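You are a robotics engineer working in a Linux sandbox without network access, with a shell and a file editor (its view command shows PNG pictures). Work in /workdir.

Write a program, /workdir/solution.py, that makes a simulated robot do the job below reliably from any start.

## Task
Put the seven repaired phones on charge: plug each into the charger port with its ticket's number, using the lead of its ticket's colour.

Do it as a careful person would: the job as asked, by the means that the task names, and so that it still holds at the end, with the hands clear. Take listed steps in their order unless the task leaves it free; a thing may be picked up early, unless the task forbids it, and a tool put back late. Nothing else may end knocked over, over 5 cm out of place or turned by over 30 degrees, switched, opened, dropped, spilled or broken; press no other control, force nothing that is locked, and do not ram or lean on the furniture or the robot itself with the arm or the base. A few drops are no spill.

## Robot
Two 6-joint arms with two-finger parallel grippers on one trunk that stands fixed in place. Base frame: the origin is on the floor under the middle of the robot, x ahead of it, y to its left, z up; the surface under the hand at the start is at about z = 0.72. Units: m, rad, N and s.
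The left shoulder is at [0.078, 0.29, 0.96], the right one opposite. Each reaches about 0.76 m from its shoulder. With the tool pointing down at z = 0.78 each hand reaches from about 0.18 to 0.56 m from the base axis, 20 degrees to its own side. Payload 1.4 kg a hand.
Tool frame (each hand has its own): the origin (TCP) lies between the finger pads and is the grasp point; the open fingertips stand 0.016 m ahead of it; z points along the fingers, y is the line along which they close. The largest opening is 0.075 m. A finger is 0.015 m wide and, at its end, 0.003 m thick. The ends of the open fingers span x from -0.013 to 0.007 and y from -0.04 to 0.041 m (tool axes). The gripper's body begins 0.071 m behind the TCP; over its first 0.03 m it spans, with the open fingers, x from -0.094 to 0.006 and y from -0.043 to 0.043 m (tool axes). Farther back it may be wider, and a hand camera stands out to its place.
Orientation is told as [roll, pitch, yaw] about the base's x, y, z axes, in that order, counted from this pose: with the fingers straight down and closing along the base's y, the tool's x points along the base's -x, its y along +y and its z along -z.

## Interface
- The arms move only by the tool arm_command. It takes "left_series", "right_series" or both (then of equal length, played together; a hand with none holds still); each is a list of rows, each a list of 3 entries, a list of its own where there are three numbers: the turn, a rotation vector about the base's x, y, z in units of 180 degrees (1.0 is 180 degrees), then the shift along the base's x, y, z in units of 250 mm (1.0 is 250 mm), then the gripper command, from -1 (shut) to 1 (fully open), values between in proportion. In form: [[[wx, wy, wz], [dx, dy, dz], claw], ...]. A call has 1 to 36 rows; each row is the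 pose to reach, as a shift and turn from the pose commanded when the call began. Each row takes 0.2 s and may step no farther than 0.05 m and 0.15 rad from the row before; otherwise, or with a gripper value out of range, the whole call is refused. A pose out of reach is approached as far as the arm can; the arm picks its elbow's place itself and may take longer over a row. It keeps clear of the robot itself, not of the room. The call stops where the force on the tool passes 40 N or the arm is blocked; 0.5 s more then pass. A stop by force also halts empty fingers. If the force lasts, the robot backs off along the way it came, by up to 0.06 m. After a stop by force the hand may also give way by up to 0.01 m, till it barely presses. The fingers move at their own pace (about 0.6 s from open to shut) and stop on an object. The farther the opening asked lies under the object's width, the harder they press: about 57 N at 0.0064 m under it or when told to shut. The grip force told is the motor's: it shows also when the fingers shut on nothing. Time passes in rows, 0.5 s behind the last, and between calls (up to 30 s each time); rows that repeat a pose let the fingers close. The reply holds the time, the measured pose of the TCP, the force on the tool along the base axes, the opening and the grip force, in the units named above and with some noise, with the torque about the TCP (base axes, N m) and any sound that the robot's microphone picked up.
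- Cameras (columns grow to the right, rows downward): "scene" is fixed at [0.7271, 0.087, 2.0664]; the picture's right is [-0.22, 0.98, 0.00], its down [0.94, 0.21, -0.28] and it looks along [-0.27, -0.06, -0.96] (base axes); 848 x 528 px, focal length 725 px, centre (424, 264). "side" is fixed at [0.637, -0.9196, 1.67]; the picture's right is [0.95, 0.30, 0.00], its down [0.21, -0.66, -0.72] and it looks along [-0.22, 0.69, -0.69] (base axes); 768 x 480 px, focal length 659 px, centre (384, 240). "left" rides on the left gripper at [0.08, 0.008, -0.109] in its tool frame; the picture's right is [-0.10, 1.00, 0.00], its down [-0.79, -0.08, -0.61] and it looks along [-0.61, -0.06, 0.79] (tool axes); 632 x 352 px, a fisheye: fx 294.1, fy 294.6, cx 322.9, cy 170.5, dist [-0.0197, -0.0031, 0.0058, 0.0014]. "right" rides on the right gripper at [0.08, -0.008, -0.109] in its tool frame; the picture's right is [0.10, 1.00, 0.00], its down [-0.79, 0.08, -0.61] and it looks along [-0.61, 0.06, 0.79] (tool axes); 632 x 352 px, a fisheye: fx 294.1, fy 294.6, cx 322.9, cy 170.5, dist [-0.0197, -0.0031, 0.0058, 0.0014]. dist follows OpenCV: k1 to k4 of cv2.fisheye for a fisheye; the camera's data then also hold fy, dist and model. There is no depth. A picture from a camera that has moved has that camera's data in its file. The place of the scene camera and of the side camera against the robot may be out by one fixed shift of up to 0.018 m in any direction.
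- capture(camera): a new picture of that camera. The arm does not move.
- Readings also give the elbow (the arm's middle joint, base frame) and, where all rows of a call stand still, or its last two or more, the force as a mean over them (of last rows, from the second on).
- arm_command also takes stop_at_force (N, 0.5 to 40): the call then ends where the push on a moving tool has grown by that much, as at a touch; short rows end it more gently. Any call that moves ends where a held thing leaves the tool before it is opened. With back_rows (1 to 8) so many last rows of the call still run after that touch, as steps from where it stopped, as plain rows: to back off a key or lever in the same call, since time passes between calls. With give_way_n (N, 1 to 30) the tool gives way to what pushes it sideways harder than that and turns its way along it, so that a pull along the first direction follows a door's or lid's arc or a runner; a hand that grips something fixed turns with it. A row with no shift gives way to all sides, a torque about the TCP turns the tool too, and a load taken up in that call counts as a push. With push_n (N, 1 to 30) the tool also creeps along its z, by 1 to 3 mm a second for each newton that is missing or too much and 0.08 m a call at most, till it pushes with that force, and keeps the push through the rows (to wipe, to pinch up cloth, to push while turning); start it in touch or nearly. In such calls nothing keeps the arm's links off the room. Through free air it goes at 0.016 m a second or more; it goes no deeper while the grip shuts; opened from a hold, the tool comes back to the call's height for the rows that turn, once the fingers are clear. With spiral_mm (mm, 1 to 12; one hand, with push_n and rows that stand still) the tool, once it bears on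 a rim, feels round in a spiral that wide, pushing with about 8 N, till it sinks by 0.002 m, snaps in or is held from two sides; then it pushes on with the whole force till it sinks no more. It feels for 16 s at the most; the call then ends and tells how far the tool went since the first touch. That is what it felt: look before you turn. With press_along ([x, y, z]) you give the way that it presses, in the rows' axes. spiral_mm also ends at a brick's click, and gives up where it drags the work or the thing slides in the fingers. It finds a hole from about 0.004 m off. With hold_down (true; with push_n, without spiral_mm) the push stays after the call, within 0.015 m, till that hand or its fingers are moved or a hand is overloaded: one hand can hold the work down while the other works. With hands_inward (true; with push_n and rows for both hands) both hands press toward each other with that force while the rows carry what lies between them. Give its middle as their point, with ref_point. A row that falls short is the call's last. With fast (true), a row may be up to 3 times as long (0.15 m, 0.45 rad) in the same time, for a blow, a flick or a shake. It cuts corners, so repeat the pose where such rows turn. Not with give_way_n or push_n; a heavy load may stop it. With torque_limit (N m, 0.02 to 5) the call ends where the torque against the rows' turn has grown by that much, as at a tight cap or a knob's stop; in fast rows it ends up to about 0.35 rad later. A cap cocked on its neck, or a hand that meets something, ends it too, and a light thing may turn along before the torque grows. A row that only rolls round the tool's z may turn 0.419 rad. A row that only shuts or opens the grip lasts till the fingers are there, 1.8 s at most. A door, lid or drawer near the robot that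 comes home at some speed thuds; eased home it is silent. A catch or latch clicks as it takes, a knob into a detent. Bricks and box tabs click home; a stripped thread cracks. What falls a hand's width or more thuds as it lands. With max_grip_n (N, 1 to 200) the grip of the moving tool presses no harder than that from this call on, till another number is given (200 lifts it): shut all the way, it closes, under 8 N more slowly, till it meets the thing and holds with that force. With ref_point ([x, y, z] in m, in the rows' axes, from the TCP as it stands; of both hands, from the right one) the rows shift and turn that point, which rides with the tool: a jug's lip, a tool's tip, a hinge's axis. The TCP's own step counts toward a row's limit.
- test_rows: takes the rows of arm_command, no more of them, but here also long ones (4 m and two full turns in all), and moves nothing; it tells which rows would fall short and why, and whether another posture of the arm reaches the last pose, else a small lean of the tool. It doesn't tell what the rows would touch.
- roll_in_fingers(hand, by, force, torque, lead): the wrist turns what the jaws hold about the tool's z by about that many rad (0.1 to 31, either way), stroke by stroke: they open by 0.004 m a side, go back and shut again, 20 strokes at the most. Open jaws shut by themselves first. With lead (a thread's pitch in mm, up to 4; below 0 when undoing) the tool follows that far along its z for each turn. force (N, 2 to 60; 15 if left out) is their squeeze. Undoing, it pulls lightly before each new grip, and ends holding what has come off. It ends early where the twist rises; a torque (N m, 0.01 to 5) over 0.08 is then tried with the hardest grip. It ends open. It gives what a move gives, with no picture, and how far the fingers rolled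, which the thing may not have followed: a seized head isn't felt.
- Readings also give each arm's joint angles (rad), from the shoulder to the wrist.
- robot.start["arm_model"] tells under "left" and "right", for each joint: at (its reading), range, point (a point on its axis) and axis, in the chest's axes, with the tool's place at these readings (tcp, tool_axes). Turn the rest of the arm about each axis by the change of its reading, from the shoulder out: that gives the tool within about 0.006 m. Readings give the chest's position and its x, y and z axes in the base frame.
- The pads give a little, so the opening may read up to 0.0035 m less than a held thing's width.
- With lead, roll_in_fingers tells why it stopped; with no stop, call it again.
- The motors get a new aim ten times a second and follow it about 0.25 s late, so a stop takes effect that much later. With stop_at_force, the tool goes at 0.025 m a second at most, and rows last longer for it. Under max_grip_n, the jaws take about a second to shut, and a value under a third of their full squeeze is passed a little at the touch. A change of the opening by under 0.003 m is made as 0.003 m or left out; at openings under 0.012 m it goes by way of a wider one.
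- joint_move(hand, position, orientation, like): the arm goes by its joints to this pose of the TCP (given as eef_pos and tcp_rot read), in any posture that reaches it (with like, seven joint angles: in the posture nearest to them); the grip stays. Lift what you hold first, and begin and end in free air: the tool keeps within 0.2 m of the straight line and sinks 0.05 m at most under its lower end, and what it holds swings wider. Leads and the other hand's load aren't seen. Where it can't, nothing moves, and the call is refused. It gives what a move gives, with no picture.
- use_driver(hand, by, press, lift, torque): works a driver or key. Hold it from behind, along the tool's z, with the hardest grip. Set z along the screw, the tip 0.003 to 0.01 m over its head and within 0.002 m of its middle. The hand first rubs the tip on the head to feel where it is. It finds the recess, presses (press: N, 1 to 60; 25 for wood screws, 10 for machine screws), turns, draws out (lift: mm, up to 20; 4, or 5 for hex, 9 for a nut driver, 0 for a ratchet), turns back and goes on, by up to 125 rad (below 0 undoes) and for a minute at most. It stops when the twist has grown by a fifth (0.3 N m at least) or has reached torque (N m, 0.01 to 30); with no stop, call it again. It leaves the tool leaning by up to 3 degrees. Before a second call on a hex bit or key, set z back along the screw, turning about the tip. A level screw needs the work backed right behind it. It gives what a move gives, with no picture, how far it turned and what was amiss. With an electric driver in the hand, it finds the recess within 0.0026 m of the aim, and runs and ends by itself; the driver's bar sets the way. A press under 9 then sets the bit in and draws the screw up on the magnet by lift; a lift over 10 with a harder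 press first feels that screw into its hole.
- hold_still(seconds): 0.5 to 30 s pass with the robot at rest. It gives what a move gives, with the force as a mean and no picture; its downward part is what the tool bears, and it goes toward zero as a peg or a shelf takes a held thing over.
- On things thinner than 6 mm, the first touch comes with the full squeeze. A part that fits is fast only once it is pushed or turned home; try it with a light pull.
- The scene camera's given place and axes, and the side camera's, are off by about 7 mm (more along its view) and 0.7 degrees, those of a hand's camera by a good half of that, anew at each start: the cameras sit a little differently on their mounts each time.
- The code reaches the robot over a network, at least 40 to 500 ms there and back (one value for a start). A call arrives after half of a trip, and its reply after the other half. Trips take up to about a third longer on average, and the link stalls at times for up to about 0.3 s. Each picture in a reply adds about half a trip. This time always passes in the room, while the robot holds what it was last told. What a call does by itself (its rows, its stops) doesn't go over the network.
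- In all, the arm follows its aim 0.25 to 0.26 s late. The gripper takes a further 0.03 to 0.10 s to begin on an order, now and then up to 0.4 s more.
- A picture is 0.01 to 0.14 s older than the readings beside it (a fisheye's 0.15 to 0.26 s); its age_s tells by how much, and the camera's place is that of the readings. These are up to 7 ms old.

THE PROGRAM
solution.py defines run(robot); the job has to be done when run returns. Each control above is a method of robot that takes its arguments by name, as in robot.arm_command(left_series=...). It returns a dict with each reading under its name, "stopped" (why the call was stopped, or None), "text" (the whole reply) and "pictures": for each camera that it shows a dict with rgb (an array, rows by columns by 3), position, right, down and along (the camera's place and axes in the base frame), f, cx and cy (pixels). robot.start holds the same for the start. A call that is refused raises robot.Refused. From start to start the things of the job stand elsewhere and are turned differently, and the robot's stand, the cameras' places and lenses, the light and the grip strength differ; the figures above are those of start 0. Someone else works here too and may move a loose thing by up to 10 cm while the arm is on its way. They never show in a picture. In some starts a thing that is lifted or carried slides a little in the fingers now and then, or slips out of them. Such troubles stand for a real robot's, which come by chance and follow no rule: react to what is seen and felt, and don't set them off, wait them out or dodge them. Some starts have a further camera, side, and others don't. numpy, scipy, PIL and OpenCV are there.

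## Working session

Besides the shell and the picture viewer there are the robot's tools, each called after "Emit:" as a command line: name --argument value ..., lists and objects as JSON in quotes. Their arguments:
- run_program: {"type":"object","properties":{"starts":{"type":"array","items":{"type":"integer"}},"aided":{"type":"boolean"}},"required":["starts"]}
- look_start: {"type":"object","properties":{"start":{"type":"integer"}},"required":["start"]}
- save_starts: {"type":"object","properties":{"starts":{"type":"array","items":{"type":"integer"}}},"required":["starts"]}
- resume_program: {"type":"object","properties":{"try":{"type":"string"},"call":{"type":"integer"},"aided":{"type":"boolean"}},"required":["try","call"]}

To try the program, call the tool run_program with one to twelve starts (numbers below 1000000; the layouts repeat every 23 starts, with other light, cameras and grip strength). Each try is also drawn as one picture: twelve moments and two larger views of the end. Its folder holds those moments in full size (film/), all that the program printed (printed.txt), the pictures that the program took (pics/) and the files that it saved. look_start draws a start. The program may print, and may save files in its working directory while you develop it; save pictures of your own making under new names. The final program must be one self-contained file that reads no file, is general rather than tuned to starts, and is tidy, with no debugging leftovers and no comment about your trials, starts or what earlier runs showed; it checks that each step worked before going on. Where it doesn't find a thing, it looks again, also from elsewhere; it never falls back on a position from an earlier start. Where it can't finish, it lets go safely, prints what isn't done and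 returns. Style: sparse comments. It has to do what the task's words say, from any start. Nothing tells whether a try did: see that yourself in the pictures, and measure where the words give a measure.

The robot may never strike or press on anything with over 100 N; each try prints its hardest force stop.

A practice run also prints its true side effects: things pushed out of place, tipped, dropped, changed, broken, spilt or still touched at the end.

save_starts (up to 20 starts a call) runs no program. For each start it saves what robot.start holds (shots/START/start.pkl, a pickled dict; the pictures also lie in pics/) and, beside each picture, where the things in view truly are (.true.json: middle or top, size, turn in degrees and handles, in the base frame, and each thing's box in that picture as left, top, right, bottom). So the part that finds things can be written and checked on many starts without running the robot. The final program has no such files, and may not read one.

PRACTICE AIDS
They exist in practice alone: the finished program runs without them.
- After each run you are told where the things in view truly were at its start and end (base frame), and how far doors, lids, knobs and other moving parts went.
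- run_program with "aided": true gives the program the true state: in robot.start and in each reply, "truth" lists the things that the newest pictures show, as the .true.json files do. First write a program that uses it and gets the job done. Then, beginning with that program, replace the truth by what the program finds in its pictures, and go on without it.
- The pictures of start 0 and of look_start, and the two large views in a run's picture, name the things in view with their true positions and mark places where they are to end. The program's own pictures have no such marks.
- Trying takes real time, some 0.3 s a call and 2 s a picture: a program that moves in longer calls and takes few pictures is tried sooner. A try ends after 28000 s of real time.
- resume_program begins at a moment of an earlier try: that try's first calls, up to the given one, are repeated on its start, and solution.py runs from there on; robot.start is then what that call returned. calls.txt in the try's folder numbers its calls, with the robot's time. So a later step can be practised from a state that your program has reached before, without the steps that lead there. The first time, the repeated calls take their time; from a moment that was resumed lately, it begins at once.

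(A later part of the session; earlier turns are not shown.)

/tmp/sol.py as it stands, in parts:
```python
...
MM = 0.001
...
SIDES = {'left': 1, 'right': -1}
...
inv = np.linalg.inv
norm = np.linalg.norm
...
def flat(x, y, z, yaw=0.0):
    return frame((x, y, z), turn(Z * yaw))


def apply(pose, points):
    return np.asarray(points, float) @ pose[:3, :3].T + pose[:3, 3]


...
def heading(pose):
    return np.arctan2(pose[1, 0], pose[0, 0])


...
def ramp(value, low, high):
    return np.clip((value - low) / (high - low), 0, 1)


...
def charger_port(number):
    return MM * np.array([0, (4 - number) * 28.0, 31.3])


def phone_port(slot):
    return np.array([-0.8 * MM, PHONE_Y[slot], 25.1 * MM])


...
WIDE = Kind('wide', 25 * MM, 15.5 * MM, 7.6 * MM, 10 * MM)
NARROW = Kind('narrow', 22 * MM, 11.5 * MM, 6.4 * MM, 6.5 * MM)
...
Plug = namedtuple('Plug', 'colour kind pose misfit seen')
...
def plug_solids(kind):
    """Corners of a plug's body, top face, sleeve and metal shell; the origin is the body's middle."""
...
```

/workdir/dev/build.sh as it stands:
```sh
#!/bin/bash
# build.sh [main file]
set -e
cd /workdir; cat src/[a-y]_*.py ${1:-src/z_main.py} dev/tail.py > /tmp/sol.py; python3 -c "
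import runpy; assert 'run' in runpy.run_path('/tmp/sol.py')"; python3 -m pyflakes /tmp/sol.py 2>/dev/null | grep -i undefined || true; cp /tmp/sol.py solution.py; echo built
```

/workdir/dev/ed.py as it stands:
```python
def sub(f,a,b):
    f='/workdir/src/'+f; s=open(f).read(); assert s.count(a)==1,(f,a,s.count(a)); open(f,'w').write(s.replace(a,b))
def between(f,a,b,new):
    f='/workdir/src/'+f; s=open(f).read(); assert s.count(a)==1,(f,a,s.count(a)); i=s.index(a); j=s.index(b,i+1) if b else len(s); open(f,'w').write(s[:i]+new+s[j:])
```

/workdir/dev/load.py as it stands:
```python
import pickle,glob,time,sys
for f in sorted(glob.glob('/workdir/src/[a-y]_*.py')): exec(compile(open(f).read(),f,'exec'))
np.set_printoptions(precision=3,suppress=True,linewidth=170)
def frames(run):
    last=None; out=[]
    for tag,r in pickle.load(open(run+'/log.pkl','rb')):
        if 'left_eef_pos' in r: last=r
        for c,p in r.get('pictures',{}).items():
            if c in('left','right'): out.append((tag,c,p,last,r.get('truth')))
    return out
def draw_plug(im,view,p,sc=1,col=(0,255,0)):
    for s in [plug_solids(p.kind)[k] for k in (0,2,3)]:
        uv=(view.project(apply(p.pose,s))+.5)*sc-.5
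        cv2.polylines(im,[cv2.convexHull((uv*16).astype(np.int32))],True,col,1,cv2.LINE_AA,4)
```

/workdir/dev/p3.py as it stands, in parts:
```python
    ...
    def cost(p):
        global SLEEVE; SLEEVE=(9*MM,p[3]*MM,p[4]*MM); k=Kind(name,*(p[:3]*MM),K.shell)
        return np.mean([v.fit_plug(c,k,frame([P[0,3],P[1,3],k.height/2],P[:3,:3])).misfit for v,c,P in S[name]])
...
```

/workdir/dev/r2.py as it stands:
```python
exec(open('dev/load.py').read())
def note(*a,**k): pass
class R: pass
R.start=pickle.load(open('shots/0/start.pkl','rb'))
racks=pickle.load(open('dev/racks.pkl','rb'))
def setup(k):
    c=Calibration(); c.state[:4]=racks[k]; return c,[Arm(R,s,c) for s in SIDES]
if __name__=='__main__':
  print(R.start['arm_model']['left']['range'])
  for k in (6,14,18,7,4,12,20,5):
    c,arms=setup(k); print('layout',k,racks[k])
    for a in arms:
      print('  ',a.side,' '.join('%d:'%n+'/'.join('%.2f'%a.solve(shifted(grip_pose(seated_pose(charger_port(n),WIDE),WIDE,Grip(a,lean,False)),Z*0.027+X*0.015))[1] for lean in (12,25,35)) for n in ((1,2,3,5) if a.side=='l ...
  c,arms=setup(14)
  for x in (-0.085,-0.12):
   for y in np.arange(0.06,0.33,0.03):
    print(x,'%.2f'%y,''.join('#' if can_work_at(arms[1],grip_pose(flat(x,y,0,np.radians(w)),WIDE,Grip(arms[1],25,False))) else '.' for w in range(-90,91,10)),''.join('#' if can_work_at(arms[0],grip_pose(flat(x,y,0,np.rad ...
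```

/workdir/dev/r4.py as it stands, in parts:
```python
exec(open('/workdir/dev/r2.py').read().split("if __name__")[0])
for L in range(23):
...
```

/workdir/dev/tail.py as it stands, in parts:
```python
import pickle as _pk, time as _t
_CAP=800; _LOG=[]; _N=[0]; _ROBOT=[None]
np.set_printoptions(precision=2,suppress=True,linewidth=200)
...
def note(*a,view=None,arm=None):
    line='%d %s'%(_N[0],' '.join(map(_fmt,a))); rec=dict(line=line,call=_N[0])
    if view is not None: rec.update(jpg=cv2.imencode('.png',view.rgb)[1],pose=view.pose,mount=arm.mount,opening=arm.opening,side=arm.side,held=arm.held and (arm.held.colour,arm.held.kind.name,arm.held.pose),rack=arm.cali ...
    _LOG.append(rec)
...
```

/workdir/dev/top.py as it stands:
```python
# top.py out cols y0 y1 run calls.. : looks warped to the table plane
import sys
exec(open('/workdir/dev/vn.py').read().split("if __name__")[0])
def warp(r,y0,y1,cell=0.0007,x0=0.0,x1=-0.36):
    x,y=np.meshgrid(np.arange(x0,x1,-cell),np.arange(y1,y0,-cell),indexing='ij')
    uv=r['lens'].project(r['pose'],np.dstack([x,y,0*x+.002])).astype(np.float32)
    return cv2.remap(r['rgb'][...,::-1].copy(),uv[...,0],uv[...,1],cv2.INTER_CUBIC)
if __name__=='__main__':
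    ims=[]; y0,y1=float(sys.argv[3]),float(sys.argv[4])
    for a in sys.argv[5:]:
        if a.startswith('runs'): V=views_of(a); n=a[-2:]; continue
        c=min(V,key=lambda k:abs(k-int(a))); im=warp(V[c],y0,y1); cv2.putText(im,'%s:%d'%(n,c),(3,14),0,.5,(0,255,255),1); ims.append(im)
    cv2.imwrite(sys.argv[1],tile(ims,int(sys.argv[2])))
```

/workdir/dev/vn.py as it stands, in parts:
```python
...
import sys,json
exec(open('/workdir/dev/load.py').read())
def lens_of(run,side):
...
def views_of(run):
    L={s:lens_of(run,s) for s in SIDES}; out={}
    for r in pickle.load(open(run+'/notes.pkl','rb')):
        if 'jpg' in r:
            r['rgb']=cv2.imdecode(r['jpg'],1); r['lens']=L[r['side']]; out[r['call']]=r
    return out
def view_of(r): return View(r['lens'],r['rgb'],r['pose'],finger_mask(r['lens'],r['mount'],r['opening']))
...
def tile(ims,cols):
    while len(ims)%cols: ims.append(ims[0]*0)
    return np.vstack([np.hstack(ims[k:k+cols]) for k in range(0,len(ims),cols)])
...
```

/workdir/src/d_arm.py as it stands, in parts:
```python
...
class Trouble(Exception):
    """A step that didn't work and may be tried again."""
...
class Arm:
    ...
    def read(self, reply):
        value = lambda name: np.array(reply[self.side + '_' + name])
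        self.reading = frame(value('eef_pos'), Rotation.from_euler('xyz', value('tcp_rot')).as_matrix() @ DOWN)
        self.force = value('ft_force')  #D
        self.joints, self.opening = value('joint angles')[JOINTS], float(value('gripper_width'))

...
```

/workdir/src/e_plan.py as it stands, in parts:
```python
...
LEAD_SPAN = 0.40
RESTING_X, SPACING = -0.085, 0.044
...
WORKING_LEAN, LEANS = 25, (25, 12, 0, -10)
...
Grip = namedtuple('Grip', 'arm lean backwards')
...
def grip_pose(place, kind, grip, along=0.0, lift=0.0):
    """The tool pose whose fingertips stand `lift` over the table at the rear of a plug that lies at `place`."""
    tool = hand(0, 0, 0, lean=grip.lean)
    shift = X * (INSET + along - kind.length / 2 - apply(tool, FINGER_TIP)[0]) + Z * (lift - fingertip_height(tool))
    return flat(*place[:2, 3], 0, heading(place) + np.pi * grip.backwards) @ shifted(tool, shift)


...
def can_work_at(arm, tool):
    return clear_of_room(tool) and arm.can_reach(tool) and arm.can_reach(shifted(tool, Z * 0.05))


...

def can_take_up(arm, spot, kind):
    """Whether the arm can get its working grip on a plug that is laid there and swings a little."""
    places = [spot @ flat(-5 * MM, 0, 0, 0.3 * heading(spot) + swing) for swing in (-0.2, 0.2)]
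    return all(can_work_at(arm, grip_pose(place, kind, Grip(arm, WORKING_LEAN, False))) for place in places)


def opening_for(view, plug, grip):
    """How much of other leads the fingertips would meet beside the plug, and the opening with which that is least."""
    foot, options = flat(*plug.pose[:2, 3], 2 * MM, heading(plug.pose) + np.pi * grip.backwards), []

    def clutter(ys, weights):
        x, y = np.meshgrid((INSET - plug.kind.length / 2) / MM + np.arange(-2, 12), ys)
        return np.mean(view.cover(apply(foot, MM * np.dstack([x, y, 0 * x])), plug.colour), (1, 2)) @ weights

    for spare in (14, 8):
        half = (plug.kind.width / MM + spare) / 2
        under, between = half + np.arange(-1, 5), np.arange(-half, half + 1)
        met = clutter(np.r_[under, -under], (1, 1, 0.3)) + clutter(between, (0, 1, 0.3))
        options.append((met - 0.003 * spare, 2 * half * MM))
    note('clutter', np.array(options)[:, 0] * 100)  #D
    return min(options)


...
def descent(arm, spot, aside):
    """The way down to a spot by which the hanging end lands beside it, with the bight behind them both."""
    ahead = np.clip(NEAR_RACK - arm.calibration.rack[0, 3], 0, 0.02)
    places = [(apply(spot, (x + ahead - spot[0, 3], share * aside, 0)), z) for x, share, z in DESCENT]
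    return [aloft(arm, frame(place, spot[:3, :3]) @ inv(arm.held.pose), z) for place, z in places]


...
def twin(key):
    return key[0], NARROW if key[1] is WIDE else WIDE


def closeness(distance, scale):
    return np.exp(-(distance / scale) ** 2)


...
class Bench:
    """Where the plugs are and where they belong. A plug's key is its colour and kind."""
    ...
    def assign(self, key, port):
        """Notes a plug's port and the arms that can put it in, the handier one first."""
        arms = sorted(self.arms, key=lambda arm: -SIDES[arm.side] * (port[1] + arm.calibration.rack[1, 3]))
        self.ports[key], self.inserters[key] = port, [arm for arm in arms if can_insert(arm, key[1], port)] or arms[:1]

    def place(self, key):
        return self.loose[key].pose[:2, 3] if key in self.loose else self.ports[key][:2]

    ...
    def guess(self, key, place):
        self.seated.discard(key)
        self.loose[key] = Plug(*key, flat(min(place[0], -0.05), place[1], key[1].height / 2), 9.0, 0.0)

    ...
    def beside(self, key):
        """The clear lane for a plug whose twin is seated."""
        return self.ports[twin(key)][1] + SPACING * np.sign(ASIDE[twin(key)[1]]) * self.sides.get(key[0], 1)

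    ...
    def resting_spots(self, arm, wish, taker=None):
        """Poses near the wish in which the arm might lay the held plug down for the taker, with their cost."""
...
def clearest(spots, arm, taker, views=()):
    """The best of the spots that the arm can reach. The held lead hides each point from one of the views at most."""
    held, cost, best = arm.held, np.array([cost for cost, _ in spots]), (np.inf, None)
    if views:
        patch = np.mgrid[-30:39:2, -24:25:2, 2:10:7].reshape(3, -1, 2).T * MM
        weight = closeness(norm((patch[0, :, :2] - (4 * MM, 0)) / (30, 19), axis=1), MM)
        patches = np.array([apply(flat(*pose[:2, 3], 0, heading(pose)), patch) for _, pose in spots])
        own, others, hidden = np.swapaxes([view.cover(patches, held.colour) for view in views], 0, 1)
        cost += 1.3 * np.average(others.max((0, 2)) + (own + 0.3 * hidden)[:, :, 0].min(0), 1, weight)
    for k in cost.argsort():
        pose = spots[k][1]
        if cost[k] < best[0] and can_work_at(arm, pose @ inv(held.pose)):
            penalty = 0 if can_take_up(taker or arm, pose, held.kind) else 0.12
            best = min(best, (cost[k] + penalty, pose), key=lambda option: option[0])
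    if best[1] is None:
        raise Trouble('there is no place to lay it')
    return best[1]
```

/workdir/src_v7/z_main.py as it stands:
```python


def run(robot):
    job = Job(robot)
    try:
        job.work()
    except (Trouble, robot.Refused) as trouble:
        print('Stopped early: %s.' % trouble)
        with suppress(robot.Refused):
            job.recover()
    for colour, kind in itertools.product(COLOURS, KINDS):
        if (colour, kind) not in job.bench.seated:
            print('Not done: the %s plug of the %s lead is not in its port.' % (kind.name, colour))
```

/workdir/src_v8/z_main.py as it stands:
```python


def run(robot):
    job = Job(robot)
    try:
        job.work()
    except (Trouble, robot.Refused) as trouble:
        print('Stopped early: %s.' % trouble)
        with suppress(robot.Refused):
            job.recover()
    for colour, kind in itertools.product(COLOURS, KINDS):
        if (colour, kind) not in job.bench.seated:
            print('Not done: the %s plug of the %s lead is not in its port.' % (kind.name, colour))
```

```bash
cd /workdir && cat > dev/t30.py <<'E'
exec(open('dev/r2.py').read().split("if __name__")[0])
exec(open('/workdir/dev/vn.py').read().split("if __name__")[0].replace("exec(open('/workdir/dev/load.py').read())",""))
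exec(open('dev/top.py').read().split("if __name__")[0].split("\n",3)[3])
ims=[]
T=[('green',1),('red',3),('white',2),('purple',5),('yellow',4),('blue',7),('orange',6)]
for run,lay,calls,col in (('029_start83',14,(405,407),'red'),('029_start83',14,(604,606),'green'),('029_start75',6,(552,554),'red'),('029_start76',7,(529,531),'red'),('029_start87',18,(412,414),'red'),('029_start72',3,(455,457),'purple')):
    V=views_of('runs/'+run); c,arms=setup(lay); b=Bench(arms)
    rs=[V[min(V,key=lambda k:abs(k-q))] for q in calls]; c.state[:4]=[*rs[0]['rack'][:2,3],0,heading(rs[0]['rack'])]
    for k,(cc,n) in enumerate(T): b.assign((cc,WIDE),charger_port(n)); b.assign((cc,NARROW),phone_port(k)); b.seated|={(cc,WIDE),(cc,NARROW)}
    key=(col,WIDE); b.guess(key,(-0.1,0.3))
    arm=arms[rs[0]['side']=='right']; h=rs[0]['held']; arm.held=Plug(col,WIDE,h[2],0,0)
    t=time.time(); taker=b.inserters[key][0]; spots=b.resting_spots(arm,b.beside(key),taker); views=[view_of(r) for r in rs]
    s0=clearest(spots,arm,taker); s=clearest(spots,arm,taker,views); print(run,[r['call'] for r in rs],col,arm.side,taker.side,s0[:2,3],s[:2,3],np.degrees(heading(s)),can_take_up(taker,s,WIDE),'%.1fs'%(time.time()-t))
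    im=warp(rs[1],0.0,0.34,x1=-0.22); P=lambda p:np.c_[(0.34-p[:,1])/.0007,-p[:,0]/.0007].astype(np.int32)
    for so in plug_solids(WIDE): cv2.polylines(im,[cv2.convexHull(P(apply(s,so)))],True,(0,255,255),1)
    ims.append(im)
    descent(arm,s,0.047)
cv2.imwrite('v/a.png',tile(ims,3))
E
python3 dev/t30.py
```

```text
Traceback (most recent call last):
  File "/workdir/dev/t30.py", line 3, in <module>
    exec(open('dev/top.py').read().split("if __name__")[0].split("\n",3)[3])
         ~~~~~~~~~~~~~~~~~~~~~~~~~~~~~~~~~~~~~~~~~~~~~~~~~~~~~~~~~~~~~~~^^^
IndexError: list index out of range
```

View /workdir/v/a.png

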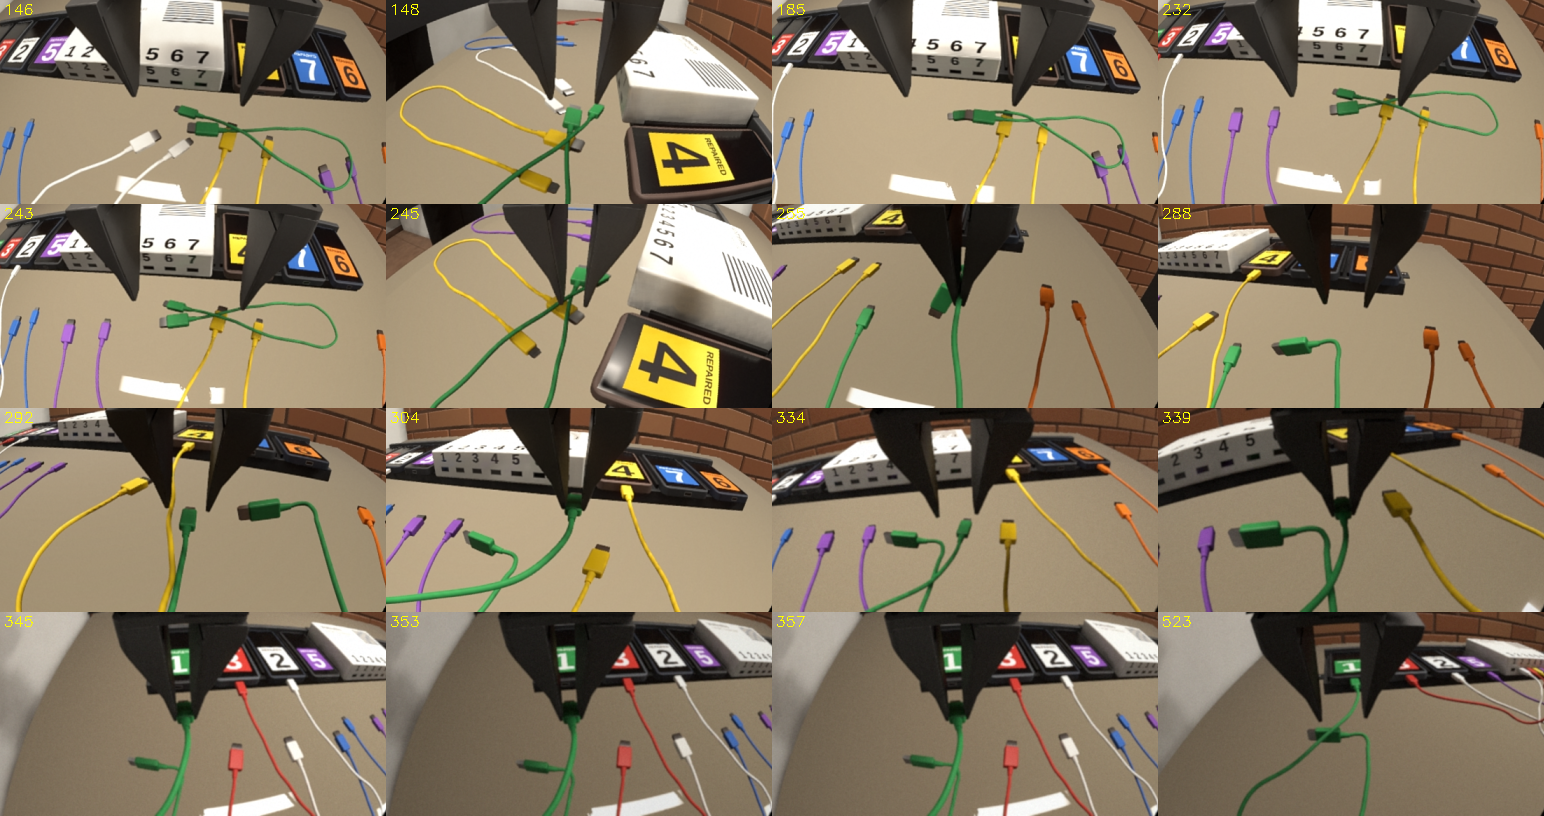

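```bash
cd /workdir && python3 - <<'E'
s=open('dev/t30.py').read().split('\n')
s[2]="exec('def warp'+open('dev/top.py').read().split('def warp')[1].split('if __name__')[0])"
open('dev/t30.py','w').write('\n'.join(s))
E
python3 dev/t30.py
```

```text
Traceback (most recent call last):
  File "/workdir/dev/t30.py", line 11, in <module>
    arm=arms[rs[0]['side']=='right']; h=rs[0]['held']; arm.held=Plug(col,WIDE,h[2],0,0)
                                                                              ~^^^
TypeError: 'NoneType' object is not subscriptable
```

```bash
cd /workdir && python3 - <<'E'
s=open('dev/t30.py').read()
s=s.replace("rs=[V[min(V,key=lambda k:abs(k-q))] for q in calls]","rs=[V[k] for k in sorted(V) if k<=calls and V[k]['held']][-2:]")
for a,b in (('(405,407)','409'),('(604,606)','608'),('(552,554)','556'),('(529,531)','533'),('(412,414)','416'),('(455,457)','457')): s=s.replace(a,b)
open('dev/t30.py','w').write(s)
E
python3 dev/t30.py
```

```text
029_start83 [407, 409] red left right [-0.085  0.17 ] [-0.075  0.16 ] -37.242256683503506 True 0.4s
029_start83 [606, 608] green left right [-0.085  0.17 ] [-0.075  0.17 ] -37.242256683503506 True 0.4s
029_start75 [554, 556] red left right [-0.085  0.19 ] [-0.065  0.17 ] -37.242256683503506 True 0.4s
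029_start76 [531, 533] red left right [-0.085  0.15 ] [-0.085  0.03 ] -37.242256683503506 True 0.4s
029_start87 [414, 416] red left right [-0.085  0.24 ] [-0.085  0.19 ] -27.60510656940289 True 0.3s
029_start72 [455, 457] purple right right [-0.085  0.15 ] [-0.095  0.15 ] 0.0 True 0.4s
```

View /workdir/v/a.png

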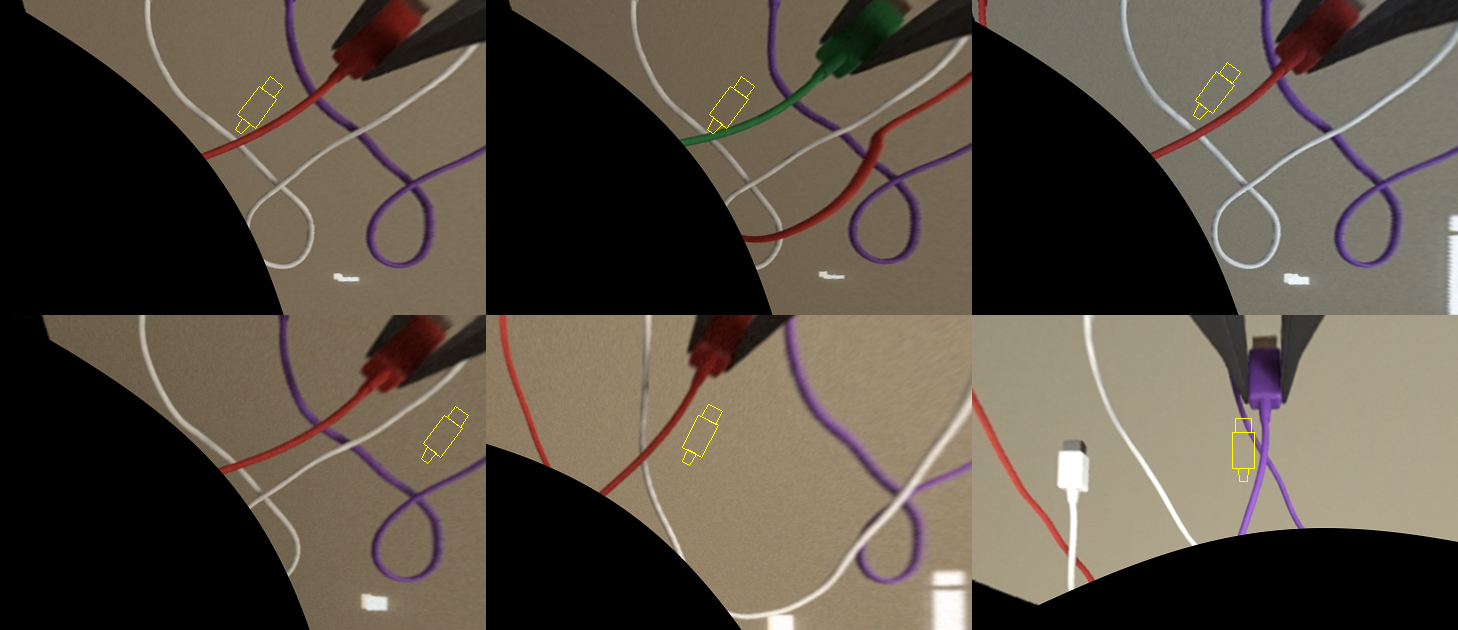

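```bash
cd /workdir && cat > /tmp/e.py <<'E'
exec(open('dev/ed.py').read())
between('e_plan.py',"    def resting_spots(","        raise Trouble('there is no place to lay it')\n\n\ndef clearest",'''    def resting_spots(self, arm, wish, taker=None):
        """Poses near the wish in which the arm might lay the held plug down for the taker, with their cost."""
        key, other = arm.held[:2], self.place(twin(arm.held[:2]))
        # A plug that is laid well to the side of its seated twin keeps its place best when it points away from it.
        slant = lambda y: (twin(key) in self.seated) * np.sign(y - other[1]) * 0.65 * ramp(abs(y - other[1]), 0.04, 0.105)
        lanes = [y for y in wish + 0.01 * np.array(sorted(range(-40, 41), key=abs)) if arm.range[0] < y < arm.range[1]]
        wish = next((y for y in lanes if not taker or can_take_up(taker, flat(RESTING_X + 0.015, y, 0, slant(y)), key[1])),
                    lanes[0])
        shunned = np.array([self.place(k) for k in self.ports if k != key])
        spots = []
        for x, y in itertools.product(RESTING_X + np.arange(-7, 3) * 0.01, [y for y in lanes if abs(y - wish) < 0.155]):
            away = abs(y - wish) + 0.7 * abs(x - RESTING_X) + 4 * abs(slant(y)) * max(0, RESTING_X - x)
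            crowd = closeness(norm((shunned - [x, y]) * [0.6, 1], axis=1), 0.022).sum()
            stale = sum(closeness(norm(spot - [x, y]), 0.015) for spot in self.used_spots[key])
            stretch = max(0, norm([x, y] - other) - LEAD_SPAN)
            spots.append((away + 0.5 * crowd + 0.04 * stale + 10 * stretch, x, y))
        for yaw in (0, 0.6, -0.6, 1.2, -1.2, 1.7, -1.7, 2.3, -2.3):
            poses = [(cost, flat(x, y, key[1].height / 2, slant(y) + yaw)) for cost, x, y in sorted(spots)]
            if any(can_work_at(arm, pose @ inv(arm.held.pose)) for _, pose in poses[:60:4]):
                return poses
''')
E
python3 /tmp/e.py && dev/build.sh && python3 dev/lint.py; python3 dev/t30.py
```

```text
built
unused: []
unused defs: ['__getattr__']
029_start83 [407, 409] red left right [-0.085  0.164] [-0.075  0.164] -37.242256683503506 True 0.6s
029_start83 [606, 608] green left right [-0.085  0.166] [-0.075  0.166] -37.242256683503506 True 0.5s
029_start75 [554, 556] red left right [-0.085  0.174] [-0.065  0.164] -37.242256683503506 True 0.5s
029_start76 [531, 533] red left right [-0.085  0.144] [-0.085  0.024] -37.242256683503506 True 0.5s
029_start87 [414, 416] red left right [-0.085  0.294] [-0.075  0.294] 0.0 True 0.4s
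029_start72 [455, 457] purple right right [-0.085  0.201] [-0.085  0.191] 0.0 True 0.3s
```

View /workdir/v/a.png

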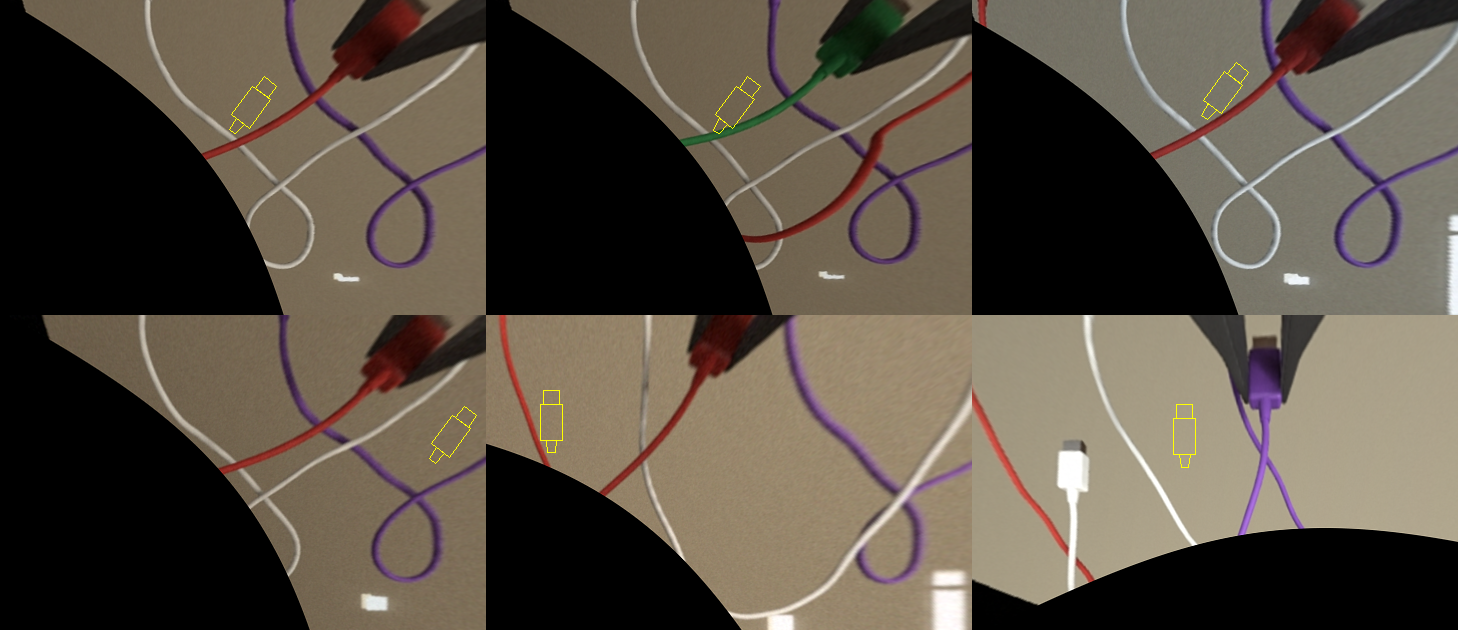

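```bash
cd /workdir && cat > /tmp/e.py <<'E'
exec(open('dev/ed.py').read())
between('e_plan.py',"def can_take_up(","def opening_for(",'''def can_take_up(taker, arm, spot):
    """Whether the taker can get its working grip on the plug that the arm lays there, though it swings a little."""
    yaws = [1.3 * heading(spot) + swing for swing in (-0.2, 0.2)] + [0.6 * SIDES[taker.side]] * (taker is not arm)
    places = [flat(spot[0, 3] - 5 * MM, spot[1, 3], 0, yaw) for yaw in yaws]
    return all(can_work_at(taker, grip_pose(place, arm.held.kind, Grip(taker, WORKING_LEAN, False))) for place in places)


''')
sub('e_plan.py',"""can_take_up(taker, flat(RESTING_X + 0.015, y, 0, slant(y)), key[1])),
                    lanes[0])""","can_take_up(taker, arm, flat(RESTING_X + 0.015, y, 0, slant(y)))), lanes[0])")
sub('e_plan.py',"can_take_up(taker or arm, pose, held.kind)","can_take_up(taker or arm, arm, pose)")
E
python3 /tmp/e.py && sed -i 's/can_take_up(taker,s,WIDE)/can_take_up(taker,arm,s)/' dev/t30.py && sed -i 's/_CAP=800/_CAP=900/' dev/tail.py && dev/build.sh && python3 dev/lint.py; python3 dev/t30.py
cat > dev/final.sh <<'E'
#!/bin/bash
# the program without its debugging lines
set -e
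cd /workdir; cat src/[a-y]_*.py src/z_main.py | grep -v '#D$' > /tmp/final.py
python3 -c "
import runpy; assert 'run' in runpy.run_path('/tmp/final.py')"; ! grep -n 'note(' /tmp/final.py
cp /tmp/final.py ${1:-solution.py}; wc -l /tmp/final.py
E
chmod +x dev/final.sh; dev/final.sh /tmp/f2.py; python3 -c "
print([ (n,n%23) for n in range(92,140)])"
```

```text
built
unused: []
unused defs: ['__getattr__']
029_start83 [407, 409] red left right [-0.085  0.164] [-0.065  0.164] -37.242256683503506 True 0.5s
029_start83 [606, 608] green left right [-0.085  0.166] [-0.065  0.166] -37.242256683503506 True 0.5s
029_start75 [554, 556] red left right [-0.085  0.184] [-0.095  0.244] -20.626480624709643 True 0.5s
029_start76 [531, 533] red left right [-0.085  0.144] [-0.085  0.024] -37.242256683503506 True 0.5s
029_start87 [414, 416] red left right [-0.085  0.274] [-0.085  0.274] -3.4377467707849623 True 0.4s
029_start72 [455, 457] purple right right [-0.085  0.201] [-0.085  0.191] 0.0 True 0.3s
1867 /tmp/final.py
[(92, 0), (93, 1), (94, 2), (95, 3), (96, 4), (97, 5), (98, 6), (99, 7), (100, 8), (101, 9), (102, 10), (103, 11), (104, 12), (105, 13), (106, 14), (107, 15), (108, 16), (109, 17), (110, 18), (111, 19), (112, 20), (113, 21), (114, 22), (115, 0), (116, 1), (117, 2), (118, 3), (119, 4), (120, 5), (121, 6), (122, 7), (123, 8), (124, 9), (125, 10), (126, 11), (127, 12), (128, 13), (129, 14), (130, 15), (131, 16), (132, 17), (133, 18), (134, 19), (135, 20), (136, 21), (137, 22), (138, 0), (139, 1)]
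```

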